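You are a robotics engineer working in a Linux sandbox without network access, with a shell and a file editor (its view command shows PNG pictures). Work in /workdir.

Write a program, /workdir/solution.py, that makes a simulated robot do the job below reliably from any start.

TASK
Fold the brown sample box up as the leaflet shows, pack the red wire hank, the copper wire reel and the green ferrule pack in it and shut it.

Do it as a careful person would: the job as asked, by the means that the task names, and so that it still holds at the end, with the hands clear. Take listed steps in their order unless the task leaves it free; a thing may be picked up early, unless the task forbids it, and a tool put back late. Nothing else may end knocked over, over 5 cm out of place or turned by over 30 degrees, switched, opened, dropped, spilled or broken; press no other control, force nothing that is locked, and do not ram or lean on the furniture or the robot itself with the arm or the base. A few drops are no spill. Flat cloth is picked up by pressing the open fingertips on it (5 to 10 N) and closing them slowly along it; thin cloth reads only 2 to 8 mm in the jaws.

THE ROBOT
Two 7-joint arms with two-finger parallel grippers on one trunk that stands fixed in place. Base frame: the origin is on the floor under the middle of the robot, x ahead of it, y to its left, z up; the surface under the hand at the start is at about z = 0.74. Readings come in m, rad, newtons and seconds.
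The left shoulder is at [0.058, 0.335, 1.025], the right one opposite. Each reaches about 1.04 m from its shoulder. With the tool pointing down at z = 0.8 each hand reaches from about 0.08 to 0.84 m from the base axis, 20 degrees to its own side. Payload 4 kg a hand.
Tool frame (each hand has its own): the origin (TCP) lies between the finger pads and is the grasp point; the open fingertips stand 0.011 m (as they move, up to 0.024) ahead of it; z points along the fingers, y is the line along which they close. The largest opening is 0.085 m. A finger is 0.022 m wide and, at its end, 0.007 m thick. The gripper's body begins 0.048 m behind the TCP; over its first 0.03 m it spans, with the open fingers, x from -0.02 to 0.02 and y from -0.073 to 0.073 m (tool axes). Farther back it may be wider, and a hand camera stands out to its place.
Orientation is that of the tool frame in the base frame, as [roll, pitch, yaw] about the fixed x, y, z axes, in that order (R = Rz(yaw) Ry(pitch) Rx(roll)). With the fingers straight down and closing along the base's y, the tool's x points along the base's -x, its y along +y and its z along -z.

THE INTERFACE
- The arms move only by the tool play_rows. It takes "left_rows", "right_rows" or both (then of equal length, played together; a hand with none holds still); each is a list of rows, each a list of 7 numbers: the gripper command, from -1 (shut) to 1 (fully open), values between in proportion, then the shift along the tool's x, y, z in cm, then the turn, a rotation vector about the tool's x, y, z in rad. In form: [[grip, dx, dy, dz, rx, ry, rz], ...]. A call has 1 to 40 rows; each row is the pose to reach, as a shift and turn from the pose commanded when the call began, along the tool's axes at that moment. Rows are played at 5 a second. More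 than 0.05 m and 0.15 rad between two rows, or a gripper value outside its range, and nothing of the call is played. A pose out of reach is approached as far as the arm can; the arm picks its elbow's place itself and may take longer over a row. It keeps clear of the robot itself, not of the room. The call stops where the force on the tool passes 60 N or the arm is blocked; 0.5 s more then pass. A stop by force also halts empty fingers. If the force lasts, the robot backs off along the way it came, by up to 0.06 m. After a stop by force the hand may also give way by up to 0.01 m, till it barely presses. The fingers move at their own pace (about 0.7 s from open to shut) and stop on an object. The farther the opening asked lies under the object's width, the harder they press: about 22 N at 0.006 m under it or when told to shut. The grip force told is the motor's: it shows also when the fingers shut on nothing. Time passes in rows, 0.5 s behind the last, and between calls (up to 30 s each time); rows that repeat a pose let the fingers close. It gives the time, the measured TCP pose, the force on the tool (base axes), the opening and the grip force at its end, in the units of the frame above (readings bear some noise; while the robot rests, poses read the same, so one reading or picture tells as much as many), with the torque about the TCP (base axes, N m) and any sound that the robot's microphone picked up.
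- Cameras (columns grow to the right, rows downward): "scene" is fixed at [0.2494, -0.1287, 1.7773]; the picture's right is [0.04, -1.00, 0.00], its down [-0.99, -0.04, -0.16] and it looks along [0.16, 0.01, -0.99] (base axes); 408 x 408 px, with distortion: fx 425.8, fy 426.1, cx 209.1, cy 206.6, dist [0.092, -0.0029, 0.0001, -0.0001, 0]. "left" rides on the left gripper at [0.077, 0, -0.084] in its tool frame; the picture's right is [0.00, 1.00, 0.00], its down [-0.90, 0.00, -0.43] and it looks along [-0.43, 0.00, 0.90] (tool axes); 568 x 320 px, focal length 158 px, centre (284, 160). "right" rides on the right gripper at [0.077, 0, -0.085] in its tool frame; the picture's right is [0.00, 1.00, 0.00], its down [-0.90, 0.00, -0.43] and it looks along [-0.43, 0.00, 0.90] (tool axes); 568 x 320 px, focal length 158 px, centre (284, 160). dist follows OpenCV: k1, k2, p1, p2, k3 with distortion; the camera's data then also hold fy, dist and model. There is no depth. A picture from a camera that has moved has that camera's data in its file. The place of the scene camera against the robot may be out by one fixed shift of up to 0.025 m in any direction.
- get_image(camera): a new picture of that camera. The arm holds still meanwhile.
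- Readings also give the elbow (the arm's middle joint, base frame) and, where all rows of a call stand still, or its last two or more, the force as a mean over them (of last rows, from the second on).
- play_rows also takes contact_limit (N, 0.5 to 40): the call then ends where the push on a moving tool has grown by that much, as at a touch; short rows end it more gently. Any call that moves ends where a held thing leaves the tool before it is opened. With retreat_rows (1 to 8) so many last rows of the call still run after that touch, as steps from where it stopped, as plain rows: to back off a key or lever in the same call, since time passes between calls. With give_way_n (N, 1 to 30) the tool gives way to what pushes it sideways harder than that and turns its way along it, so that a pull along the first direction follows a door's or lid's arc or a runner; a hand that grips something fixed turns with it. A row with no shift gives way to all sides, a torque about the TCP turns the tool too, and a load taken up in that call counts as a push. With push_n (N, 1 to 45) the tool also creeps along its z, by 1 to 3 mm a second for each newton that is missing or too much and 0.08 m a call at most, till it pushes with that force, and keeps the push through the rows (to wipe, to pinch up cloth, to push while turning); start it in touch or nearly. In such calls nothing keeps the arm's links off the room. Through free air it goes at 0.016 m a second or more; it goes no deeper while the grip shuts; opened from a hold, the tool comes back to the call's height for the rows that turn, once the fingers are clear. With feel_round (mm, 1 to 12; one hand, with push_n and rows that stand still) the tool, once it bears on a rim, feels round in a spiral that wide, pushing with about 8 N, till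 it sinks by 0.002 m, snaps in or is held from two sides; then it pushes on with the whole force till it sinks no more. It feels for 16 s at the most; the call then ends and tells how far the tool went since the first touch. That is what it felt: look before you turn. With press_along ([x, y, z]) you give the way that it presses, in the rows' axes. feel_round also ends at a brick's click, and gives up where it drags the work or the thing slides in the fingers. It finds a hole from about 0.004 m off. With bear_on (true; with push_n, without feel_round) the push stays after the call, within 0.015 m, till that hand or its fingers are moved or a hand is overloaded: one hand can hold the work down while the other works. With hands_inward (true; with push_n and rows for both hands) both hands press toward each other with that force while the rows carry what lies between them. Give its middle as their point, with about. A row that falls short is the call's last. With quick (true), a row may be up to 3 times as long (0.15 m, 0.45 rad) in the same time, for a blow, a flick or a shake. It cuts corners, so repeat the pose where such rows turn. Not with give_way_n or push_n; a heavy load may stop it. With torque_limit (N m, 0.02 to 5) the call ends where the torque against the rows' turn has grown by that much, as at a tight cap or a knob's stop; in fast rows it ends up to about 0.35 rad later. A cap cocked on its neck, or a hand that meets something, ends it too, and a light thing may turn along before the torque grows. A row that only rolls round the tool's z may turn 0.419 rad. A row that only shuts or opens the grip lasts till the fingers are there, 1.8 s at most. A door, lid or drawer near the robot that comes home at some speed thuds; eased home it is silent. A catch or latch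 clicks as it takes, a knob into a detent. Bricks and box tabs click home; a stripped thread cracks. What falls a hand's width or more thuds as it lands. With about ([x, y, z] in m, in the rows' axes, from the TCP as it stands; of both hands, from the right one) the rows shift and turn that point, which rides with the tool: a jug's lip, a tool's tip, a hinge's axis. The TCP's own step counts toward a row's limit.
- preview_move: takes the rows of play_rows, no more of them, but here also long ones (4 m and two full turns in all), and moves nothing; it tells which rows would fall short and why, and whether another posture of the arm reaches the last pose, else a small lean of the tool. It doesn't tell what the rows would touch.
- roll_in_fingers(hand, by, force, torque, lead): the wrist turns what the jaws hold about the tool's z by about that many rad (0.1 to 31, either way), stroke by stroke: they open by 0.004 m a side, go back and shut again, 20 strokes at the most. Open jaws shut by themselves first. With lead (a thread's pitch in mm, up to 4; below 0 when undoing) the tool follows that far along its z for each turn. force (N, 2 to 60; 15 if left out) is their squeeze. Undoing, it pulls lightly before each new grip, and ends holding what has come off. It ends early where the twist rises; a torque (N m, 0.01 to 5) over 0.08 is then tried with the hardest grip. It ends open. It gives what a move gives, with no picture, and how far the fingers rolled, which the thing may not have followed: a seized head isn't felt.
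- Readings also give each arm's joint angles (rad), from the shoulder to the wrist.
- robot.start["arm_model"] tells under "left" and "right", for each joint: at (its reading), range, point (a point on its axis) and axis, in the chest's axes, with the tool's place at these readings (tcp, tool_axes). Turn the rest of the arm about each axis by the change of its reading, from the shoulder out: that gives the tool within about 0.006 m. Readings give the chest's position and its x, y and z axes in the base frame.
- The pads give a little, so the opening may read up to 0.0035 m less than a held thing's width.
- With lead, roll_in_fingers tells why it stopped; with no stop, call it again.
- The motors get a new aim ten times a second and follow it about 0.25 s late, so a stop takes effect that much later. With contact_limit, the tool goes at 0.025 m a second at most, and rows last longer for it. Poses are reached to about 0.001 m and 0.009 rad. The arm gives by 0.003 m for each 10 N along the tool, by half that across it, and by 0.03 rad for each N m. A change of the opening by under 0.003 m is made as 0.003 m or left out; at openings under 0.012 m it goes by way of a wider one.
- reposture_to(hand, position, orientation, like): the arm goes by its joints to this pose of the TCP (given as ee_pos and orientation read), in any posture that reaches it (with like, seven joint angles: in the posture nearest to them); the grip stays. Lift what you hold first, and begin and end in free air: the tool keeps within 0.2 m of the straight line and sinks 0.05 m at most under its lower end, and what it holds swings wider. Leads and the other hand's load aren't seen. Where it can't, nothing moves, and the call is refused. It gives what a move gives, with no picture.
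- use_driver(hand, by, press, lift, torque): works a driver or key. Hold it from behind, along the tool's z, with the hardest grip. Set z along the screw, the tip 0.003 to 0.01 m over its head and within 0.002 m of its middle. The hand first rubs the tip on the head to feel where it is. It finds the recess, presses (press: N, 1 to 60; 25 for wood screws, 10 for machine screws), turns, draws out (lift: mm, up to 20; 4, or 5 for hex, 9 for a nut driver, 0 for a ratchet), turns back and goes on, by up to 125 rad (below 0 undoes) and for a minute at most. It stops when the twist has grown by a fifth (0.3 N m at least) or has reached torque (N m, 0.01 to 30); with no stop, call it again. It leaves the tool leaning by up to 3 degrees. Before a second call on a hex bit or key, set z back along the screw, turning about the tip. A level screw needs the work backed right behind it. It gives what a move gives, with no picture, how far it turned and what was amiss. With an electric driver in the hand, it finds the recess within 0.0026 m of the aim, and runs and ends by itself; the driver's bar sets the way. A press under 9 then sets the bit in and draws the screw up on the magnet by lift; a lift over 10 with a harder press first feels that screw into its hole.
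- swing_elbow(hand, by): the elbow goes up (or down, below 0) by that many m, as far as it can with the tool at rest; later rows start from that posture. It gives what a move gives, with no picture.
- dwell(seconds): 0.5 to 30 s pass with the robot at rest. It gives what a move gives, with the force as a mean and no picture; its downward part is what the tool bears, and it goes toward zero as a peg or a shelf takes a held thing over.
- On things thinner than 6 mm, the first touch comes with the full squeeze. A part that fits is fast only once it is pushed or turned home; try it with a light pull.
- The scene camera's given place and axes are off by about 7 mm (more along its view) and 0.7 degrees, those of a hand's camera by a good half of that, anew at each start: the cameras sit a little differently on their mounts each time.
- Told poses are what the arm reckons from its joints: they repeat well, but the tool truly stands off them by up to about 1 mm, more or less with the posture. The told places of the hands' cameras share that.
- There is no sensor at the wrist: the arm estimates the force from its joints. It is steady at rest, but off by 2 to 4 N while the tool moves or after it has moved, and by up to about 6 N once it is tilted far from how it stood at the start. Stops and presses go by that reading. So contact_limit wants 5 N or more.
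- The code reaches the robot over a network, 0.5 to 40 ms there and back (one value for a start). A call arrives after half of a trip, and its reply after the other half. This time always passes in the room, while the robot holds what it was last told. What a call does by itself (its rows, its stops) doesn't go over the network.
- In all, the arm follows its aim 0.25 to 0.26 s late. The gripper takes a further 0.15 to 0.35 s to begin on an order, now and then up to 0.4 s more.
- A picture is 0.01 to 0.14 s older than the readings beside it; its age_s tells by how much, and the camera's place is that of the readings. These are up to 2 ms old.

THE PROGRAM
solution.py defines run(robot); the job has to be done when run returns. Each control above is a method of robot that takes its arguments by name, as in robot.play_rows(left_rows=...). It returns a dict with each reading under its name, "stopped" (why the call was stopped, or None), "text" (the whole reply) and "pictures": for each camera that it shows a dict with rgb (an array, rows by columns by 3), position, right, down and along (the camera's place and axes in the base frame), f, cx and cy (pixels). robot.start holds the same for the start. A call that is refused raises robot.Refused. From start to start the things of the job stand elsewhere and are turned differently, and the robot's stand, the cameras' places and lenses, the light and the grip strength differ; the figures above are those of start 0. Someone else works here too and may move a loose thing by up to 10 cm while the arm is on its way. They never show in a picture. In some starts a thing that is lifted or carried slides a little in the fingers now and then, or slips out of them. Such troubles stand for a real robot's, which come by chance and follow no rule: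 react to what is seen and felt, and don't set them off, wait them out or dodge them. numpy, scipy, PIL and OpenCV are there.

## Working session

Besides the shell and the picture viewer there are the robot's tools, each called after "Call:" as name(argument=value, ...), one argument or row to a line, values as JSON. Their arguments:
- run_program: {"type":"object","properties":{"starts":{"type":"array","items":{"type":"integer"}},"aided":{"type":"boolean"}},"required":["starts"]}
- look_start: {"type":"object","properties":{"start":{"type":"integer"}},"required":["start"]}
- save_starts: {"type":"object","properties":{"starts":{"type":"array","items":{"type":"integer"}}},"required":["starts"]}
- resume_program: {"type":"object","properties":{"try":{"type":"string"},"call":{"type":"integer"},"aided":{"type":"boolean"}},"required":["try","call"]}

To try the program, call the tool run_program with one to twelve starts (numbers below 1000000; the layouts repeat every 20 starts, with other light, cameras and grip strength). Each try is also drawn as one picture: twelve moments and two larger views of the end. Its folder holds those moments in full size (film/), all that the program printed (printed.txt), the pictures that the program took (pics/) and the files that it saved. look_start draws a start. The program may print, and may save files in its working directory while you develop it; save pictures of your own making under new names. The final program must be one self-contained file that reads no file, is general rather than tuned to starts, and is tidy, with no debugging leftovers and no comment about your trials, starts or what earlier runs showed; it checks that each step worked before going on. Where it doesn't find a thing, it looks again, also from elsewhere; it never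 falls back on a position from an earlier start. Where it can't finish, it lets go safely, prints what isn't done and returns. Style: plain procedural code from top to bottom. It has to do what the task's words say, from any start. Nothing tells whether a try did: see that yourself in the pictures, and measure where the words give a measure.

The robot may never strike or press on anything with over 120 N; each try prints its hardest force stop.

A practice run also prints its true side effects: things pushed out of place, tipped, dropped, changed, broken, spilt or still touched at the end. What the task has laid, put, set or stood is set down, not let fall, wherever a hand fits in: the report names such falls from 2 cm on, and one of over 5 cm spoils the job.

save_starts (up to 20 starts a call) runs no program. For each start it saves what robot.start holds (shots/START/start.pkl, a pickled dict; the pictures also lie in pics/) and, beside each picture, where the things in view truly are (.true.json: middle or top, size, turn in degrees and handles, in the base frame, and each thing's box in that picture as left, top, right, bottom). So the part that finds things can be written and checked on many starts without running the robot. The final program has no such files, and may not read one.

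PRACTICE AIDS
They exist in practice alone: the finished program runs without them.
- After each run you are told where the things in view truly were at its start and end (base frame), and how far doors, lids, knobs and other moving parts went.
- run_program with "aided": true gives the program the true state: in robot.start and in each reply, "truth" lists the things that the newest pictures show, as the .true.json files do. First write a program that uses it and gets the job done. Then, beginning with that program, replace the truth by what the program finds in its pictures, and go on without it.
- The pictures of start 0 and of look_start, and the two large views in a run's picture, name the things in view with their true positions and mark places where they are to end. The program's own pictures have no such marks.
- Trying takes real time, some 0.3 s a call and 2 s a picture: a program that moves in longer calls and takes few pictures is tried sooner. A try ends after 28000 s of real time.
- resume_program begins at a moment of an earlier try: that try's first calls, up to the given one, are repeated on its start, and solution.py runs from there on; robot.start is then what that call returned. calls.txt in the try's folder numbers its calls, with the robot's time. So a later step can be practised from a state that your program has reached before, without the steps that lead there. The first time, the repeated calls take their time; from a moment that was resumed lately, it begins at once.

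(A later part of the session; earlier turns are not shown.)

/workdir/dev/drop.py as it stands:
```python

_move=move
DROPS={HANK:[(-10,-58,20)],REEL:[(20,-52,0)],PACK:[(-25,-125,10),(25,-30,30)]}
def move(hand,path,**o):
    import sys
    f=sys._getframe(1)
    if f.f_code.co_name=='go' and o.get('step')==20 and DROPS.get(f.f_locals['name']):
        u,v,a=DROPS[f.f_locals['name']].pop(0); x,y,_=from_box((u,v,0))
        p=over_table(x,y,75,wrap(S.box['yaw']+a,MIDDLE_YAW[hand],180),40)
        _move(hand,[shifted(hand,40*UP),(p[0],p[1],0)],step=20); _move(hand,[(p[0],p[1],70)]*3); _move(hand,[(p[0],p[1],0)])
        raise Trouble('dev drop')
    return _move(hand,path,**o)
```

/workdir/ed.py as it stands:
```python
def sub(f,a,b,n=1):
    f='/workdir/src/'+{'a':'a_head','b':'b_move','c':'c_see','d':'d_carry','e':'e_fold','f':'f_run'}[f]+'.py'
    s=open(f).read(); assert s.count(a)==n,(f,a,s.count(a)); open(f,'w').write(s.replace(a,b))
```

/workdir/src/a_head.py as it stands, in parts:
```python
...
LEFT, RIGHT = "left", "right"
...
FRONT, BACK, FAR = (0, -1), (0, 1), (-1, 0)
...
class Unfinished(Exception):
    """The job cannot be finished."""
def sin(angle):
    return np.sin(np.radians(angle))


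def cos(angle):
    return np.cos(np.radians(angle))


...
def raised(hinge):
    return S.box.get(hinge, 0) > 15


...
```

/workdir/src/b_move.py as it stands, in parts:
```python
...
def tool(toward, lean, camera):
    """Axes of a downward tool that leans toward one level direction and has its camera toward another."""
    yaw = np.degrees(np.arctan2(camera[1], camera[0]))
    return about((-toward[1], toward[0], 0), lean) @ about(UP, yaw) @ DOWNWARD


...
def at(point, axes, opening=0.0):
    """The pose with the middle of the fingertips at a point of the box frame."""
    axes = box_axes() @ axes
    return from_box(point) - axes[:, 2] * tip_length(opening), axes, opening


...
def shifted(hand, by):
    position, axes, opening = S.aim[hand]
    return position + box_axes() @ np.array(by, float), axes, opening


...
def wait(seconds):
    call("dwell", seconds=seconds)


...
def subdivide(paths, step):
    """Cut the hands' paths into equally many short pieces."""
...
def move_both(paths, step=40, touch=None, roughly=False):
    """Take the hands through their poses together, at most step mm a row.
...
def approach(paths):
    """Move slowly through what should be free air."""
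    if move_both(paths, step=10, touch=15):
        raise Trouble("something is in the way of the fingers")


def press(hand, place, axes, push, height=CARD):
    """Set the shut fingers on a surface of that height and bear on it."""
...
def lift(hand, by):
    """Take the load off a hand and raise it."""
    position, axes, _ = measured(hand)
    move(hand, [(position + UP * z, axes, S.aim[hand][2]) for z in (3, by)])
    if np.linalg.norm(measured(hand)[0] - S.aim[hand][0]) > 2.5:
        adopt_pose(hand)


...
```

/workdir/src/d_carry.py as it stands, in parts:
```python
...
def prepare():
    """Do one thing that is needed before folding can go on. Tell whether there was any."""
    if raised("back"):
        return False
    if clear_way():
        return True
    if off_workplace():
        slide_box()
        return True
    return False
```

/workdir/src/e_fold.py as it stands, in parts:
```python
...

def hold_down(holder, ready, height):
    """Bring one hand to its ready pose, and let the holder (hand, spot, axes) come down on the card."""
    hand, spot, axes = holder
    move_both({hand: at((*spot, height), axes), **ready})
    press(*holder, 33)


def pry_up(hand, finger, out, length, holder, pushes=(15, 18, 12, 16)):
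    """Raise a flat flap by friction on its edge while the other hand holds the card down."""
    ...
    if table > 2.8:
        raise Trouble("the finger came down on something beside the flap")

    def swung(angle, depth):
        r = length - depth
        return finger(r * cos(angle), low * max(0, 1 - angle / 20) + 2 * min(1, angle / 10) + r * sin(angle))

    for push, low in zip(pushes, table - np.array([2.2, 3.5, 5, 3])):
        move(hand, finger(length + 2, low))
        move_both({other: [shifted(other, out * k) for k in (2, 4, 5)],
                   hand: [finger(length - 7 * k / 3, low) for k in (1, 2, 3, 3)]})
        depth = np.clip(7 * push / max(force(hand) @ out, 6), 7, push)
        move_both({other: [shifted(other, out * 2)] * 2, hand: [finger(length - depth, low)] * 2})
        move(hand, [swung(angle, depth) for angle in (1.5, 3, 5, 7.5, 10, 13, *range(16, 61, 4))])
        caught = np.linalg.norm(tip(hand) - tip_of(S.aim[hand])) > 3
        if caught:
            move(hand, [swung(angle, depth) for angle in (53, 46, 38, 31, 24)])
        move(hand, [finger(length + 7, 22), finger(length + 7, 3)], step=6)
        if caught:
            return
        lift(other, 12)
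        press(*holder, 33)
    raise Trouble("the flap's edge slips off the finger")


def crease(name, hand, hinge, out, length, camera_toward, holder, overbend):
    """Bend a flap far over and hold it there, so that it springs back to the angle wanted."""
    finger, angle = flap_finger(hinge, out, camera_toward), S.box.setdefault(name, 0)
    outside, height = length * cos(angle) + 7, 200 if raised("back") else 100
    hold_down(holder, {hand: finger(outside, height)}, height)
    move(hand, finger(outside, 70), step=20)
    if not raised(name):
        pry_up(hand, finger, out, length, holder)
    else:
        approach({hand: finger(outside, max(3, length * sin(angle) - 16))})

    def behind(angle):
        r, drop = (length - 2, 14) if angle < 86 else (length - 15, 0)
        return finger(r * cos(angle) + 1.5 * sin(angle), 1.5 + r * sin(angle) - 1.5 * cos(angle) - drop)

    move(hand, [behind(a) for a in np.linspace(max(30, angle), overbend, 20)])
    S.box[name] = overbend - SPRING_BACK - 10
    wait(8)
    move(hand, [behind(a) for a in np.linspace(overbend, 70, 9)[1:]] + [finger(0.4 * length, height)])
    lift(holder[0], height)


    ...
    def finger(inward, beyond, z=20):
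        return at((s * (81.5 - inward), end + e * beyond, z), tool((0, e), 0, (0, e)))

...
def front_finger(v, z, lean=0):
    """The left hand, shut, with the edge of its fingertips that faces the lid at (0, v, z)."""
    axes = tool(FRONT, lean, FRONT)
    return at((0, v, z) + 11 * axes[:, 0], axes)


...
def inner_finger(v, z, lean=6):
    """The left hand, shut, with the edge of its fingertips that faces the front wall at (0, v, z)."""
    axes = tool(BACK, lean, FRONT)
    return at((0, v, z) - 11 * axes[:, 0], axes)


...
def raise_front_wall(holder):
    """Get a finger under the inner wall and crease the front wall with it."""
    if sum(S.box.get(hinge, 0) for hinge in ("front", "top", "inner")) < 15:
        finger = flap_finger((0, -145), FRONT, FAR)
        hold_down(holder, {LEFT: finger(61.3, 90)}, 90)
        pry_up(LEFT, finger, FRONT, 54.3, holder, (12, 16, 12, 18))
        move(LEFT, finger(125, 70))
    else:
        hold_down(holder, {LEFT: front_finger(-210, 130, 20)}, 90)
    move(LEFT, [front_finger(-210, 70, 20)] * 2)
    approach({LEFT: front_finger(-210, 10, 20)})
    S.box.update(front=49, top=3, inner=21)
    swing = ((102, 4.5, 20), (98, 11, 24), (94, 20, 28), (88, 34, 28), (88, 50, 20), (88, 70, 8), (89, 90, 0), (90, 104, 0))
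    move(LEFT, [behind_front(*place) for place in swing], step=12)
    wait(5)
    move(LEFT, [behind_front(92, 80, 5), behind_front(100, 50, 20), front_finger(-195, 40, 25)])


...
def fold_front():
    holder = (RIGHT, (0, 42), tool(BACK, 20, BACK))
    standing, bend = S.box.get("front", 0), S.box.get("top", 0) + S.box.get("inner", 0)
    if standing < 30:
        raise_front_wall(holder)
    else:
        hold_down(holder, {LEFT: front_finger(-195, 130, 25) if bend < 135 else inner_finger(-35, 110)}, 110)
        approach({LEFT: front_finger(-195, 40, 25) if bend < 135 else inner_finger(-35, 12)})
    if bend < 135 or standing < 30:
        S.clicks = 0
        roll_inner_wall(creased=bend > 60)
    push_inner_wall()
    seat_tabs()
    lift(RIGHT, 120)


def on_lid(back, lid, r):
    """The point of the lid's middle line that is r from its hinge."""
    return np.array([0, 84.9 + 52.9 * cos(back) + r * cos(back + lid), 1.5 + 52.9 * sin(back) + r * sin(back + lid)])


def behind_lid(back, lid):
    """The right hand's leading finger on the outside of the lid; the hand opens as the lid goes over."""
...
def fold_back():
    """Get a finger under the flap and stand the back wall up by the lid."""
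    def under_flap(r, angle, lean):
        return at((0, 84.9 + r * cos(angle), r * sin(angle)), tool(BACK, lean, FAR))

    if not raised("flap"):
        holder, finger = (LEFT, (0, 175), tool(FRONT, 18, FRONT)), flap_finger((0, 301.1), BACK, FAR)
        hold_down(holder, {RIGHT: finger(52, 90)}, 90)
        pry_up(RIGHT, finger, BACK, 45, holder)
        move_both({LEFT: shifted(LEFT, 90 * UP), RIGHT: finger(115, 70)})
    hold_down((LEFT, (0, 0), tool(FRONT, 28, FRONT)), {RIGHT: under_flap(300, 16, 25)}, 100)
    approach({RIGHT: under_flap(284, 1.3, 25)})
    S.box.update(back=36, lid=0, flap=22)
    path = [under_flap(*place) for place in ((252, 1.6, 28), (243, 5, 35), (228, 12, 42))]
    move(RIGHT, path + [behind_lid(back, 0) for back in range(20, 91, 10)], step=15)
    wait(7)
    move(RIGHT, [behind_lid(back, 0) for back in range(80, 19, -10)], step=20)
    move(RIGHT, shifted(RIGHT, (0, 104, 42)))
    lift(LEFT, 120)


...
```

```bash
cd /workdir; ./vb 047_29 216 262; ./lg 047_29 170 | head -8
```

```text
216 hold_down:962 l [0.2 172.8 89.2] F[-0.4 -1.2 1.3] w0.0 r [0.1 322.8 93.1] F[-0.4 -0.3 -0.7] w62.1 e-+=92 e++=94 s-=90 s+=90 top=89 inner=90
223 pry_up:969 r [0.2 322.8 11.2] F[0.5 -1.3 0.7] w62.1 
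224 pry_up:970 r [-0. 323.2 2.1] F[0.4 0.6 2.9] w59.7 stopped in row 7 (right hand): the force on the tool changed by as much as was asked
225 pry_up:980 r [-0.4 320.9 2.4] F[1.6 1.4 6.9] w60.8 
226 pry_up:981 l [-1.3 177.7 6.1] F[0.4 -0.9 6.6] w0.0 r [-0.8 313.5 1.8] F[-1.5 4.5 5.4] w61.6 
227 pry_up:984 l [-1.5 179.3 6.] F[0.9 -1.7 7.1] w0.0 r [-0.8 306. 2.] F[-2.3 5.2 7.5] w61.6 
228 pry_up:985 r [0.5 286.4 29.4] F[-0.2 -1.9 -0.8] w59.1 flap=4
229 pry_up:989 r [0. 323. 3.4] F[-0.6 -0.8 2.4] w59.1 
230 lift:349 l [-2.3 180. 16.4] F[0.3 -0.3 1.4] w0.0 
237 pry_up:980 r [-0.4 320.7 2.2] F[0.4 3.7 10.] w61.3 
238 pry_up:981 l [-1.5 176.2 5.7] F[3.3 -9.7 35.4] w0.0 r [-0.9 311.9 1.9] F[0.2 4.4 7.7] w61.3 
239 pry_up:984 l [-2.4 178.3 5.4] F[4.5 -10.5 34.9] w0.0 r [-0.5 300.6 2.2] F[-0.7 3.9 7.7] w61.3 
240 pry_up:985 r [0.2 288.8 28.] F[-1.3 6.8 1.7] w61.3 flap=39
241 pry_up:988 r [-0. 296.6 15.] F[-1.4 -0.1 2.2] w59.9 flap=21
242 pry_up:989 r [0.4 323.1 3.8] F[-0.1 -0.6 -0.6] w59.1 flap=16
243 fold_back:1191 l [1.9 176.4 72.2] F[-0.6 2.3 0.6] w0.0 r [-0.6 387.2 70.1] F[0.8 -1.5 -0.2] w59.1 
244 hold_down:962 l [-1.2 0.5 99.4] F[-0.9 1.4 3.3] w0.0 r [-0.2 373.8 81.6] F[-0.4 -2.4 1.2] w0.0 front=90 e--=90 e+-=90
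251 fold_back:1193 r [-0. 368.4 5.6] F[0.2 -0. 0.] w0.0 
252 fold_back:1196 r [1.2 92.6 202.4] F[-0.5 -1.5 -0.4] w0.0 
253 fold_back:1197 
254 fold_back:1198 r [-0.1 277.5 62.4] F[1.3 -1.9 0.9] w0.0 
255 fold_back:1199 r [-0.5 380.5 103.5] F[1.3 1.8 0.] w0.0 
256 lift:349 l [-1.2 0.5 127.2] F[-0.7 2.3 2.6] w0.0 
261 hold_down:962 l [-1. -0. 98.7] F[-1.3 -0.1 4.] w0.0 r [0.7 372.3 81.2] F[0.6 -1. 0.3] w0.0 
/workdir/runs/047_start29
===== fold_back_wall call 215 t 426.6
look(2s) n=260 q=[1.0, 1.0] box [436.9 -50.6 181.9] err [ 1.1 -1.7 -0.1] front=90/90 top=97/89 inner=93/90 flap=16/16 s+=91/90 e+-=94/90 e++=92/94 s-=91/90 e--=93/90 e-+=
look(1s) n=277 q=[1.0, 1.0] box [437.6 -50.4 182. ] err [ 1.4 -2. -0. ] flap=60/57
look(1s) n=294 q=[1.0, 1.0] box [437.3 -50.8 182.1] err [ 1.1 -2.4 0. ] 
look(1s) n=311 q=[1.0, 1.0] box [437.7 -50.5 182.1] err [ 1.3 -2.4 -0.3] flap=62/60
look(1s) n=328 q=[1.0, 1.0] box [437.3 -50. 182.1] err [ 1.1 -2.1 0.1] 
PRINT 328 Not done: raising the back wall, and the steps after it.
```

```bash
cd /workdir; ./vb 047_29 262 280; python3 - <<'E'
from ed import sub
sub('e','''def hold_down(holder, ready, height):
    """Bring one hand to its ready pose, and let the holder (hand, spot, axes) come down on the card."""
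    hand, spot, axes = holder
    move_both({hand: at((*spot, height), axes), **ready})
    press(*holder, 33)
''','''def get_ready(holder, ready, height):
    """Bring one hand to its ready pose, and the holder (hand, spot, axes) to a height over its spot."""
    hand, spot, axes = holder
    move_both({hand: at((*spot, height), axes), **ready})
''')
s=open('src/e_fold.py').read().replace('hold_down(','get_ready('); open('src/e_fold.py','w').write(s)
sub('e','''        move(hand, finger(length + 2, low))''','''        press(*holder, 33)
        move(hand, finger(length + 2, low))''')
sub('e','''        lift(other, 12)
        press(*holder, 33)
''','''        lift(other, 12)
''')
sub('e','''    move(hand, finger(outside, 70), step=20)
    if not raised(name):
        pry_up(hand, finger, out, length, holder)
    else:
''','''    if raised("back"):
        press(*holder, 8)
    move(hand, finger(outside, 70), step=20)
    if not raised(name):
        pry_up(hand, finger, out, length, holder)
    else:
        press(*holder, 25)
''')
sub('e','''{LEFT: front_finger(-210, 130, 20)}, 90)
''','''{LEFT: front_finger(-210, 130, 20)}, 90)
        press(*holder, 33)
''')
sub('e','''inner_finger(-35, 110)}, 110)
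''','''inner_finger(-35, 110)}, 110)
        press(*holder, 33)
''')
sub('e','''    get_ready((LEFT, (0, 0), tool(FRONT, 28, FRONT)), {RIGHT: under_flap(300, 16, 25)}, 100)
''','''    holder = (LEFT, (0, 0), tool(FRONT, 28, FRONT))
    get_ready(holder, {RIGHT: under_flap(300, 16, 25)}, 100)
    press(*holder, 25)
''')
open('dev/slow.py','w').write('''
_move=move
def move(hand,path,**o):
    import sys
    f=sys._getframe(1)
    if f.f_code.co_name=='fold_back' and isinstance(path,list) and len(path)>8:
        for p in subdivide({hand:path},12)[hand][:16]: _move(hand,p)
        raise Unfinished('dev')
    return _move(hand,path,**o)
''')
E
./mk from=045_29:fold_back_wall x=slow; ./vb 045_29 285 302 | grep fold_back
```

```text
268 fold_back:1193 r [2.3 367.2 5.3] F[-1. -1.1 0.6] w0.0 
269 fold_back:1196 r [2.1 90.7 202.3] F[2. -1. -0.1] w0.0 
270 fold_back:1197 
271 fold_back:1198 r [2.3 275.1 62.2] F[-0.4 -1.1 -0.8] w0.0 flap=57
272 fold_back:1199 r [0.7 378.3 104.5] F[1.9 0.1 -0.9] w0.0 
273 lift:349 l [-1.9 0.2 125.5] F[-1.2 0. 1.2] w0.0 
278 hold_down:962 l [-0.7 0.5 98.6] F[0.7 2.9 2.2] w0.0 r [1.6 372.2 81.7] F[1.1 -0.9 -1.1] w0.0 
resume /workdir/runs/045_start29 call 215
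285 fold_back:1111 l [0.4 -0.2 99.3] F[-0.1 1.1 2.3] w0.0 r [0.4 327.4 97.3] F[-0.2 -1. -0.9] w34.3 
292 fold_back:1113 r [0.9 305.4 16.3] F[-0.5 -0.5 1.4] w34.3 
293 fold_back:1114 r [0.8 304. 15.9] F[-1.1 -4.5 1.4] w2.7 
294 fold_back:1118 r [0. 76.5 230.6] F[-0.7 0.6 -0.1] w2.7 flap=29 back=85
295 fold_back:1119 
296 fold_back:1120 r [0.1 223.9 176.7] F[2.2 0.3 0.5] w2.7 flap=63 lid=2
297 fold_back:1121 r [0.1 193.6 255.] F[-0.7 1.2 0.6] w40.0 back=37
```

Call:
resume_program(
  try="045_start29",
  call=215,
  aided=true,
)

```text
start 29: the program ran to its end; ended at 485 s after 41 calls; force stops 0; side effects: none; picture: runs/048_start29/film.png
truly, at the start (base frame, m): brown sample box middle [0.425, -0.169, 0.741], turned -158.0 degrees; red wire hank middle [0.664, 0.032, 0.749], turned -90.0 degrees; brown sample box inside top [0.425, -0.171, 0.743], turned -158.0 degrees; copper wire reel middle [0.51, 0.098, 0.75], turned 94.0 degrees; green ferrule pack middle [0.389, 0.187, 0.75], turned 75.0 degrees; brown sample box left back ear middle [0.567, -0.233, 0.741], turned to 0.0 degrees (shut 90.0, open 0.0); brown sample box left side middle [0.525, -0.129, 0.741], turned to -0.0 degrees (shut 90.0, open 0.0); brown sample box back wall middle [0.467, -0.274, 0.741], turned to -0.0 degrees (shut 90.0, open 0.0); brown sample box left lid wing middle [0.599, -0.341, 0.741], turned to 0.0 degrees (shut 90.0, open 0.0); brown sample box lid middle [0.508, -0.374, 0.741], turned to 0.0 degrees (shut 90.0, open 0.0); brown sample box right back ear middle [0.367, -0.314, 0.741], turned to 0.0 degrees (shut 90.0, open 0.0); brown sample box left front ear middle [0.483, -0.024, 0.741], turned to -0.0 degrees (shut 90.0, open 0.0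); brown sample box right side middle [0.324, -0.21, 0.741], turned to -0.0 degrees (shut 90.0, open 0.0); brown sample box front wall middle [0.382, -0.064, 0.741], turned to -0.0 degrees (shut 90.0, open 0.0); brown sample box wall top middle [0.371, -0.036, 0.741], turned to -0.0 degrees (shut 90.0, open 0.0); brown sample box right lid wing middle [0.418, -0.414, 0.741], turned to 0.0 degrees (shut 90.0, open 0.0)
truly, at the end (base frame, m): brown sample box middle [0.431, -0.027, 0.742], turned -177.0 degrees; red wire hank middle [0.664, 0.032, 0.749], turned -90.0 degrees; brown sample box inside top [0.432, -0.029, 0.744], turned -177.0 degrees; copper wire reel middle [0.581, 0.172, 0.75], turned 94.0 degrees; green ferrule pack middle [0.389, 0.246, 0.75], turned 75.0 degrees; brown sample box lid flap middle [0.446, -0.346, 0.779], turned to 23.8 degrees (shut 90.0, open 0.0); brown sample box wall top middle [0.428, 0.057, 0.795], turned to 89.3 degrees (shut 90.0, open 0.0); brown sample box right back ear middle [0.383, -0.11, 0.769], turned to 94.0 degrees (shut 90.0, open 0.0); brown sample box left back ear middle [0.487, -0.107, 0.769], turned to 91.4 degrees (shut 90.0, open 0.0); brown sample box right side middle [0.35, -0.03, 0.769], turned to 90.0 degrees (shut 90.0, open 0.0); brown sample box left side middle [0.513, -0.023, 0.769], turned to 90.0 degrees (shut 90.0, open 0.0); brown sample box inner wall middle [0.428, 0.053, 0.768], turned to 89.9 degrees (shut 90.0, open 0.0); brown sample box lid middle [0.441, -0.247, 0.754], turned to 10.4 degrees (shut 90.0, open 0.0); brown sample box front wall middle [0.428, 0.06, 0.768], turned to 89.5 degrees (shut 90.0, open 0.0); brown sample box back wall middle [0.437, -0.14, 0.742], turned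 to -1.7 degrees (shut 90.0, open 0.0); brown sample box left lid wing middle [0.539, -0.246, 0.755], turned to 0.4 degrees (shut 90.0, open 0.0)
truly, parts that move: brown sample box left back ear turns from 90 (shut) to 0 (open) degrees: 0 at the start, 0 to 91.7 on the way, 91.4 at the end; brown sample box left side turns from 90 (shut) to 0 (open) degrees: -0 at the start, -0 to 90 on the way, 90 at the end; brown sample box back wall turns from 90 (shut) to 0 (open) degrees: -0 at the start, -1.7 to 7.5 on the way, -1.7 at the end; brown sample box left lid wing turns from 90 (shut) to 0 (open) degrees: 0 at the start, 0 to 0.4 on the way, 0.4 at the end; brown sample box lid turns from 90 (shut) to 0 (open) degrees: 0 at the start, -0.5 to 44.1 on the way, 10.4 at the end; brown sample box right back ear turns from 90 (shut) to 0 (open) degrees: 0 at the start, 0 to 94.2 on the way, 94 at the end; brown sample box left front ear turns from 90 (shut) to 0 (open) degrees: -0 at the start, -0 to -0 on the way, -0 at the end; brown sample box right side turns from 90 (shut) to 0 (open) degrees: -0 at the start, -0 to 90 on the way, 90 at the end
Not done: dev, and the steps after it.
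```

```bash
cd /workdir; ./vb 048_29 216 290
```

```text
216 get_ready:962 l [0. 173.6 90.1] F[-0.4 -0.6 1.2] w0.0 r [0.2 323. 93.3] F[-0.3 -1. -0.6] w60.5 e-+=92 e++=94 s-=90 s+=90 top=89 inner=90
217 pry_up:968 r [0. 323.4 11.1] F[0.9 -1.1 1.] w60.5 
218 pry_up:969 r [-0.5 323.6 2.4] F[0.9 -0.3 1.7] w60.5 stopped in row 7 (right hand): the force on the tool changed by as much as was asked
225 pry_up:980 r [0.3 320.1 2.2] F[-0.5 2.6 4.2] w61.6 
226 pry_up:981 l [-0.6 176.2 5.3] F[2.7 -9.2 34.1] w0.0 r [0.9 313.5 2.1] F[-0. 9.5 2.9] w62.9 
227 pry_up:984 l [-0.7 176.2 5.3] F[2.5 -11.7 35.] w0.0 r [0.7 313. 2.1] F[0.5 16.3 3.7] w64.0 
228 pry_up:985 r [1. 294.5 38.] F[1.4 8.4 7.6] w64.0 flap=54
229 pry_up:988 r [0.9 309. 20.2] F[0.7 11.5 6.5] w63.2 flap=24
230 pry_up:989 r [0.3 322.7 4.8] F[1.4 -0.3 -0.6] w59.9 
231 fold_back:1195 l [1.8 176. 72.5] F[0.5 0.8 1.2] w0.0 r [0.6 386. 71.3] F[-0.6 -0.1 0.9] w59.9 
232 get_ready:962 l [0.3 0.2 100.9] F[0.7 1.6 2.6] w0.0 r [-0.3 373.2 82.4] F[0.6 -1.2 1.6] w0.0 front=90
239 fold_back:1199 r [0.7 368.4 6.1] F[-1. -0.9 -1.2] w0.0 
240 fold_back:1202 r [0.3 358.8 6.1] F[0.2 -1.9 0.2] w0.0 
241 fold_back:1202 r [0.9 348.7 6.3] F[1.2 1.7 1.6] w0.0 
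242 fold_back:1202 r [0.2 346.3 10.] F[3.6 13.4 7.1] w0.0 flap=29
243 fold_back:1202 r [0.9 331.6 13.] F[0.3 -1.5 0.6] w0.0 flap=32 back=2 lid=3
244 fold_back:1202 r [0.3 327.1 21.] F[-0.2 0.7 -1.2] w0.0 
245 fold_back:1202 r [0.9 321.2 29.9] F[-0.2 -1.5 -0.7] w0.0 lid=6 back=5
246 fold_back:1202 r [1.3 314.8 37.7] F[-1. 0.2 1.2] w0.0 back=7
247 fold_back:1202 r [0.7 309.3 46.2] F[-1.2 0.4 -0.4] w0.0 lid=8
248 fold_back:1202 r [0.3 301.2 52.5] F[-0.7 5.4 1.4] w0.0 flap=42 lid=12
249 fold_back:1202 r [0.5 292.8 58.1] F[0.1 8. 4.1] w0.0 flap=44 lid=21 back=2
250 fold_back:1202 r [-0.6 287.6 65.4] F[0.7 16.4 8.9] w0.0 flap=40 lid=27 back=0
251 fold_back:1202 r [-0.3 281.5 76.] F[-0.7 13.5 8.7] w0.0 flap=36 lid=31
252 fold_back:1202 r [-0.4 274.7 86.2] F[-1.5 9.8 7.] w0.0 flap=32 lid=35
253 fold_back:1202 r [-0.4 267.1 95.9] F[-1.7 5. 2.6] w0.0 flap=27 lid=40
254 fold_back:1202 r [-0.1 258.4 105.2] F[-1.6 3.3 1.1] w0.0 flap=23 lid=44
255 fold_back:1202 r [1.3 250.1 114.3] F[-0.3 0.4 0.1] w0.0 lid=40 back=7
```

```bash
cd /workdir; python3 - <<'E'
from ed import sub
sub('e','''    def under_flap(r, angle, lean):
        return at((0, 84.9 + r * cos(angle), r * sin(angle)), tool(BACK, lean, FAR))
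''','''    def finger_edge(place, lean):
        axes = tool(BACK, lean, BACK)
        return at(place + 11 * axes[:, 0], axes)

    def under_flap(back, away=0):
        place = on_lid(back, 0, 163.3) + 30 * np.array([0, cos(back + 32), sin(back + 32)]) + (0, away, 0)
        return finger_edge(place, np.interp(back, (0, 15, 45, 90), (28, 38, 30, 0)))
''')
sub('e','{RIGHT: under_flap(300, 16, 25)}','{RIGHT: finger_edge((0, 365, 80), 20)}')
sub('e','''    approach({RIGHT: under_flap(284, 1.3, 25)})
''','''    approach({RIGHT: finger_edge((0, 358, 10), 20)})
''')
sub('e','''    path = [under_flap(*place) for place in ((252, 1.6, 28), (243, 5, 35), (228, 12, 42))]
    move(RIGHT, path + [behind_lid(back, 0) for back in range(20, 91, 10)], step=15)
    wait(7)
    move(RIGHT, [behind_lid(back, 0) for back in range(80, 19, -10)], step=20)
    move(RIGHT, shifted(RIGHT, (0, 104, 42)))
''','''    move(RIGHT, [finger_edge((0, 337, 10), 20)] + [under_flap(back) for back in range(0, 93, 4)], step=12)
    wait(7)
    move(RIGHT, [under_flap(back) for back in range(84, 29, -6)] + [under_flap(30, 60)])
''')
s=open('dev/slow.py').read().replace("[hand][:16]: _move(hand,p)","[hand][::3]: _move(hand,p)").replace("raise Unfinished('dev')","return")
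open('dev/slow.py','w').write(s)
E
./mk from=045_29:fold_back_wall x=slow stop=pack_things
```

```text
resume /workdir/runs/045_start29 call 215
```

Call:
resume_program(
  try="045_start29",
  call=215,
  aided=true,
)

```text
start 29: the program ran to its end; ended at 778 s after 215 calls; force stops 0; side effects: none; picture: runs/049_start29/film.png
truly, at the start (base frame, m): brown sample box middle [0.425, -0.169, 0.741], turned -158.0 degrees; red wire hank middle [0.664, 0.032, 0.749], turned -90.0 degrees; brown sample box inside top [0.425, -0.171, 0.743], turned -158.0 degrees; copper wire reel middle [0.51, 0.098, 0.75], turned 94.0 degrees; green ferrule pack middle [0.389, 0.187, 0.75], turned 75.0 degrees; brown sample box left back ear middle [0.567, -0.233, 0.741], turned to 0.0 degrees (shut 90.0, open 0.0); brown sample box left side middle [0.525, -0.129, 0.741], turned to -0.0 degrees (shut 90.0, open 0.0); brown sample box back wall middle [0.467, -0.274, 0.741], turned to -0.0 degrees (shut 90.0, open 0.0); brown sample box left lid wing middle [0.599, -0.341, 0.741], turned to 0.0 degrees (shut 90.0, open 0.0); brown sample box lid middle [0.508, -0.374, 0.741], turned to 0.0 degrees (shut 90.0, open 0.0); brown sample box right back ear middle [0.367, -0.314, 0.741], turned to 0.0 degrees (shut 90.0, open 0.0); brown sample box left front ear middle [0.483, -0.024, 0.741], turned to -0.0 degrees (shut 90.0, open 0.0); brown sample box right side middle [0.324, -0.21, 0.741], turned to -0.0 degrees (shut 90.0, open 0.0); brown sample box front wall middle [0.382, -0.064, 0.741], turned to -0.0 degrees (shut 90.0, open 0.0); brown sample box wall top middle [0.371, -0.036, 0.741], turned to -0.0 degrees (shut 90.0, open 0.0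); brown sample box right lid wing middle [0.418, -0.414, 0.741], turned to 0.0 degrees (shut 90.0, open 0.0)
truly, at the end (base frame, m): brown sample box middle [0.456, -0.033, 0.784], turned -179.0 degrees; red wire hank middle [0.664, 0.032, 0.749], turned -90.0 degrees; brown sample box inside top [0.456, -0.035, 0.785], turned -179.0 degrees; copper wire reel middle [0.581, 0.172, 0.75], turned 94.0 degrees; green ferrule pack middle [0.389, 0.246, 0.75], turned 75.0 degrees; brown sample box wall top middle [0.456, 0.014, 0.871], turned to 89.2 degrees (shut 90.0, open 0.0); brown sample box front wall middle [0.456, 0.03, 0.85], turned to 89.5 degrees (shut 90.0, open 0.0); brown sample box inner wall middle [0.456, 0.023, 0.847], turned to 90.0 degrees (shut 90.0, open 0.0); brown sample box right side middle [0.375, -0.047, 0.807], turned to 89.8 degrees (shut 90.0, open 0.0); brown sample box right lid wing middle [0.384, -0.247, 0.762], turned to 94.8 degrees (shut 90.0, open 0.0); brown sample box left side middle [0.538, -0.045, 0.807], turned to 89.8 degrees (shut 90.0, open 0.0); brown sample box right back ear middle [0.405, -0.117, 0.767], turned to 93.5 degrees (shut 90.0, open 0.0); brown sample box left lid wing middle [0.535, -0.245, 0.762], turned to 94.4 degrees (shut 90.0, open 0.0); brown sample box lid middle [0.459, -0.243, 0.742], turned to -0.7 degrees (shut 90.0, open 0.0); brown sample box left back ear middle [0.51, -0.117, 0.767], turned to 90.9 degrees (shut 90.0, open 0.0); brown sample box back wall middle [0.458, -0.135, 0.742], turned to 30.0 degrees (shut 90.0, open 0.0)
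truly, parts that move: brown sample box left back ear turns from 90 (shut) to 0 (open) degrees: 0 at the start, 0 to 91.7 on the way, 90.9 at the end; brown sample box left side turns from 90 (shut) to 0 (open) degrees: -0 at the start, -0 to 90 on the way, 89.8 at the end; brown sample box back wall turns from 90 (shut) to 0 (open) degrees: -0 at the start, -0.1 to 84.8 on the way, 30 at the end; brown sample box left lid wing turns from 90 (shut) to 0 (open) degrees: 0 at the start, 0 to 159.1 on the way, 94.4 at the end; brown sample box lid turns from 90 (shut) to 0 (open) degrees: 0 at the start, -3.1 to 14.5 on the way, -0.7 at the end; brown sample box right back ear turns from 90 (shut) to 0 (open) degrees: 0 at the start, 0 to 94.2 on the way, 93.5 at the end; brown sample box left front ear turns from 90 (shut) to 0 (open) degrees: -0 at the start, -0 to -0 on the way, -0 at the end; brown sample box right side turns from 90 (shut) to 0 (open) degrees: -0 at the start, -0 to 90 on the way, 89.8 at the end
Trying again: the flap's edge slips off the finger
Trying again: the box is not to be made out
Trying again: the box is not to be made out
Not done: creasing the lid's wings, and the steps after it.
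```

```bash
cd /workdir; ./vb 049_29 232 390 | head -90; ./lg 049_29 170
```

```text
232 get_ready:962 l [0.4 0. 100.4] F[-2. 1.7 1.7] w0.0 r [0.8 375.4 75.4] F[-0.9 -2.5 -0.1] w0.0 front=90
239 fold_back:1204 r [0.2 368.3 5.7] F[0.9 -2.7 0.1] w0.0 
240 fold_back:1206 r [0.2 357.6 5.9] F[2.3 -1.8 0.7] w0.0 
241 fold_back:1206 r [0.6 335.2 19.] F[-1.1 -1.1 0.2] w0.0 flap=30 back=2 lid=3
242 fold_back:1206 r [1.2 331.3 44.5] F[-1.6 -1.9 -0.3] w0.0 back=6 lid=6
243 fold_back:1206 r [0.9 324.2 67.6] F[-0.7 0.5 0.] w0.0 flap=28 back=9 lid=8
244 fold_back:1206 r [0.4 315.4 91.3] F[-0.2 -1.8 2.] w0.0 back=12 lid=11
245 fold_back:1206 r [0.5 303.8 114.4] F[-0.8 -0.6 -0.5] w0.0 back=16 lid=14
246 fold_back:1206 r [0.6 291.3 135.2] F[-1.5 0.4 0.1] w0.0 back=21
247 fold_back:1206 r [0.5 274.6 155.2] F[1. 0.7 1.4] w0.0 back=27
248 fold_back:1206 r [0.3 257.6 173.9] F[-0.2 -0.2 2.3] w0.0 back=33
249 fold_back:1206 r [0.7 238.3 190.8] F[-0.9 -0.7 -0.1] w0.0 back=39
250 fold_back:1206 r [0.4 217.1 205.7] F[-1.1 -0.3 -2.] w0.0 back=46
251 fold_back:1206 r [0.3 194.7 217.5] F[-0.4 1.1 -1.] w0.0 back=52
252 fold_back:1206 r [0.4 171.6 227.5] F[-1.2 -0. 0.3] w0.0 back=58
253 fold_back:1206 r [0.1 147.4 235.7] F[-0. -0.2 0.1] w0.0 back=65 lid=12
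254 fold_back:1206 r [0.6 122. 240.2] F[-0.7 0.5 1.8] w0.0 back=72
255 fold_back:1206 r [0.2 97.1 242.4] F[0.6 1.3 0.7] w0.0 back=78
256 fold_back:1206 r [0.6 71.8 241.4] F[-0.3 0.5 1.2] w0.0 back=84
257 fold_back:1207 lid=10
258 fold_back:1208 r [0.4 82.6 242.2] F[0.8 0.9 0.9] w0.0 lid=8
259 fold_back:1208 r [0.6 113.6 240.9] F[-0.3 -0.1 0.6] w0.0 flap=26 back=78
260 fold_back:1208 r [0.7 138.3 237.1] F[0.5 -0.2 -0.5] w0.0 back=72 lid=6
261 fold_back:1208 r [0.2 162.9 229.8] F[0.8 -0.8 0.7] w0.0 back=67
262 fold_back:1208 r [0.8 186.4 221.] F[1.1 0.2 0.3] w0.0 back=62 lid=4
263 fold_back:1208 r [0.4 208.9 209.9] F[-0.3 -0.3 -1.] w0.0 back=57
264 fold_back:1208 r [0.4 230.7 196.] F[2. -1.2 0.3] w0.0 back=51 lid=2
265 fold_back:1208 r [0.4 251.1 179.9] F[-1.1 -0.9 0.7] w0.0 flap=24 back=46
266 fold_back:1208 r [0.4 269.1 162.1] F[-1.5 -1.5 1.7] w0.0 back=41 lid=0
267 fold_back:1208 r [0.5 284.7 142.] F[0.6 -2.1 -0.2] w0.0 back=36
268 fold_back:1208 r [0.5 304.9 128.7] F[0.8 -0.6 -0.9] w0.0 
269 fold_back:1208 r [0.2 335. 128.3] F[-0.8 -1.1 1.3] w0.0 
270 lift:349 l [-0.2 -0.4 127.9] F[-0.2 1.2 3.2] w0.0 
275 get_ready:962 l [98.9 213.3 203.6] F[1.1 1.1 1.] w60.8 r [0.9 276.2 199.4] F[1.3 0.7 -0.3] w0.0 
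282 crease:1003 l [98.7 213.2 72.5] F[0.6 -0. -0.9] w60.8 
283 pry_up:968 l [99.7 212.8 10.3] F[-1.6 0.5 2.1] w60.8 
284 pry_up:969 l [99.1 213.5 1.8] F[-0.3 0.7 7.3] w61.3 
291 pry_up:980 l [95.6 213.7 2.2] F[1.3 3. 3.3] w61.3 
292 pry_up:981 l [91.3 213.9 2.] F[6.7 0. 4.4] w62.9 r [0.6 275.9 7.6] F[-5.1 -3.7 33.2] w0.0 
293 pry_up:984 l [90.7 214. 1.6] F[14. -2. 6.5] w64.0 r [0.7 275.8 7.5] F[-9.2 -4.7 32.1] w0.0 
294 pry_up:985 l [91.2 213.5 1.5] F[1.1 0.1 3.4] w60.5 stopped in row 3 (left hand): the held thing left the tool
295 pry_up:985 l [61.4 213.6 29.5] F[-0. 1.5 0.9] w59.7 
296 pry_up:989 l [98.4 213.7 4.2] F[-0.2 1.2 1.9] w59.7 
297 lift:349 r [-8.6 275.5 35.] F[-0. -0.9 0.2] w0.0 flap=9
304 pry_up:980 l [95.6 214. 2.] F[2.9 0.4 5.9] w60.8 
305 pry_up:981 l [86.8 214.7 1.6] F[4.9 1.5 6.7] w60.8 r [0.1 276.1 7.5] F[-9.4 -2.9 32.3] w0.0 
306 pry_up:984 l [76.2 215. 1.7] F[2.4 0.2 6.7] w60.8 r [0.2 276.2 7.5] F[-13.5 -3.4 31.1] w0.0 
307 pry_up:985 l [59.8 213.7 26.9] F[1. 1.7 -0.3] w59.7 
308 pry_up:989 l [98.4 213.3 4.2] F[0.3 -0.4 0.9] w59.7 
309 lift:349 r [-0.1 276.6 19.7] F[0.3 -0.5 -1.2] w0.0 flap=9
316 pry_up:980 l [96.1 214.6 1.9] F[5.5 -1.4 8.4] w61.3 
317 pry_up:981 l [87.8 215.3 1.5] F[5.8 1.6 5.7] w61.3 r [0.5 276.9 7.6] F[-8. -2.3 26.] w0.0 
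318 pry_up:984 l [82.1 215.1 1.7] F[4. 2. 7.4] w61.3 r [0.6 276.9 7.6] F[-9.6 -2. 26.2] w0.0 
319 pry_up:985 l [62.4 213.1 32.3] F[1.1 2.5 0.] w59.7 
320 pry_up:989 l [98.3 213.4 4.2] F[0.3 0.4 1.6] w59.7 
321 lift:349 r [0.7 277. 19.3] F[1.2 -1.1 0.8] w0.0 flap=9
328 pry_up:980 l [95.8 214.4 1.6] F[3.5 0.7 5.2] w60.5 
329 pry_up:981 l [86.9 214.7 1.7] F[4.2 0.8 6.7] w60.8 r [-0. 276.4 7.3] F[-11.9 -1.3 28.4] w0.0 
330 pry_up:984 l [77.4 214.6 1.6] F[3.8 -0.4 6.2] w60.8 r [0.1 276.4 7.4] F[-13.4 -2.2 30.3] w0.0 
331 pry_up:985 l [60.5 213.1 28.5] F[1.8 0.8 -1.1] w59.7 
332 pry_up:989 l [97.9 213.3 4.7] F[0.8 -0.4 0.1] w59.7 
333 lift:349 r [0.6 276.9 19.5] F[0.3 -2.4 -0.7] w0.0 flap=9
334 back_off:373 l [98. 213.2 4.6] F[0.7 -0.2 0.3] w59.7 
335 back_off:379 l [102.3 213.9 64.5] F[-0.3 2.1 0.2] w59.7 
336 back_off:373 r [0.9 276.6 19.2] F[0.7 -2.4 -0.4] w0.0 
337 back_off:379 r [2.4 307.6 71.3] F[0. -2. -0.9] w0.0 
342 get_ready:962 l [99.2 213.2 203.4] F[-1.5 1.1 1.] w60.5 r [-0.6 275.3 200.3] F[-0. -1.2 0.5] w0.0 
349 crease:1003 l [99.1 212.7 72.9] F[1.1 0.9 2.3] w60.5 
350 pry_up:968 l [99.3 212.2 10.9] F[0.3 1.2 0.3] w60.5 
351 pry_up:969 l [98.9 212.5 2.3] F[-0.5 0.4 1.8] w60.8 stopped in row 7 (left hand): the force on the tool changed by as much as was asked
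358 pry_up:980 l [95.3 213.4 2.2] F[1.6 0.6 4.1] w61.3 
359 pry_up:981 l [91.2 213.8 1.7] F[6.2 -0.4 3.9] w62.4 r [0. 276.3 7.5] F[-4.2 -1.5 32.2] w0.0 
360 pry_up:984 l [89.9 213.7 1.7] F[15. -2.9 5.5] w64.8 r [0.1 276.3 7.5] F[-8.5 -3.3 30.7] w0.0 
361 pry_up:985 l [74. 213.9 34.6] F[14.2 -4.7 8.9] w65.1 w+=49
362 pry_up:988 l [86.1 213.4 18.7] F[13.8 -1.6 7.1] w64.0 w+=23
363 pry_up:989 l [99.4 213.3 4.6] F[0.1 -0.3 1.4] w60.5 
364 crease:1014 l [18.1 214.5 15.3] F[0.6 1.4 5.1] w61.3 w+=158
365 crease:1016 w+=160
366 crease:1017 l [66.2 213.2 201.6] F[1. 1.7 -0.9] w60.5 w+=95
367 lift:349 r [1.2 276.7 207.8] F[-0.1 0.3 -0.2] w0.0 back=31
372 get_ready:962 l [1. 171.1 198.9] F[1.2 2.3 2.7] w0.0 r [-98.9 250. 201.6] F[-1.2 -1.7 1.7] w59.9 
379 crease:1003 r [-98.7 249.9 71.] F[-1.3 -0.6 -0.4] w59.9 
380 pry_up:968 r [-98.8 249.6 9.8] F[-1.5 -0.3 -1.1] w59.9 
381 pry_up:969 r [-99.7 249.5 1.9] F[-1.1 -1.3 2.2] w59.9 stopped in row 7 (right hand): the force on the tool changed by as much as was asked
388 pry_up:980 r [-96.7 249.7 2.4] F[-3. -1.7 3.8] w61.3 
389 pry_up:981 l [-0.3 170.5 6.] F[7.8 -3.9 35.] w0.0 r [-90.2 250.2 2.3] F[-7.8 -2.2 -0.7] w62.1 
390 pry_up:984 l [-0.1 170.8 6.] F[10.2 -4.1 35.5] w0.0 r [-88.5 251. 4.] F[-15.8 -2. -1.8] w63.7 w-=3
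/workdir/runs/049_start29
===== fold_back_wall call 215 t 426.6
look(2s) n=274 q=[1.0, 1.0] box [436.2 -66.3 182.5] err [ 1.3 -1.7 -0.2] front=90/90 top=97/89 inner=93/90 back=36/36 flap=24/24 s+=91/90 e+-=94/nan e++=92/94 s-=91/90 e-
===== fold_lid call 274 t None
 TEXT 294 pry_up:985 stopped in row 3 (left hand): the held thing left the tool; the commanded pose is now the measured one
PRINT 333 Trying again: the flap's edge slips off the finger
look(1s) n=341 q=[0.93, 0.98] box [454.9 -22.8 181.4] err [ 1. -0.9 0.1] back=25/28 lid=-0/-3 flap=24/9 w+=7/1
look(1s) n=371 q=[0.93, 1.0] box [455.4 -23.4 181.2] err [ 0.5 -1.5 -0.2] back=31/31 w+=96/95
look(10s) n=410 q=[0.49, 0.64, 0.5, 0.52, 0.64, 0.74, 0.56, 0.57, 0.64, 0.7, 0.6, 0.58, 0.62, 0.65, 0.53, 0.54] box [455.4 -23.4 181.2] err [-0.8 11.2 0.5] w-=92/94
PRINT 410 Trying again: the box is not to be made out
look(10s) n=426 q=[0.5, 0.64, 0.5, 0.5, 0.66, 0.69, 0.52, 0.68, 0.62, 0.65, 0.6, 0.64, 0.59, 0.68, 0.53, 0.52] box [455.4 -23.4 181.2] err [-0.8 11.2 0.5] 
PRINT 426 Trying again: the box is not to be made out
PRINT 430 Not done: creasing the lid's wings, and the steps after it.
END 430 777.7 {'flap': 9.4, 'lid': -0.7, 'back': 30.0, 'e-+': 90.9, 'e++': 93.5, 'w-': 94.4, 'w+': 94.8, 's-': 89.8, 's+': 89.8, 'top': 89.2, 'inner': 90.0, 'front': 89.5
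 red [-209.7 -51. 9. ]
 cop [-129.7 -192.7 10. ]
 gre [ 60.7 -270.7 10. ]
```

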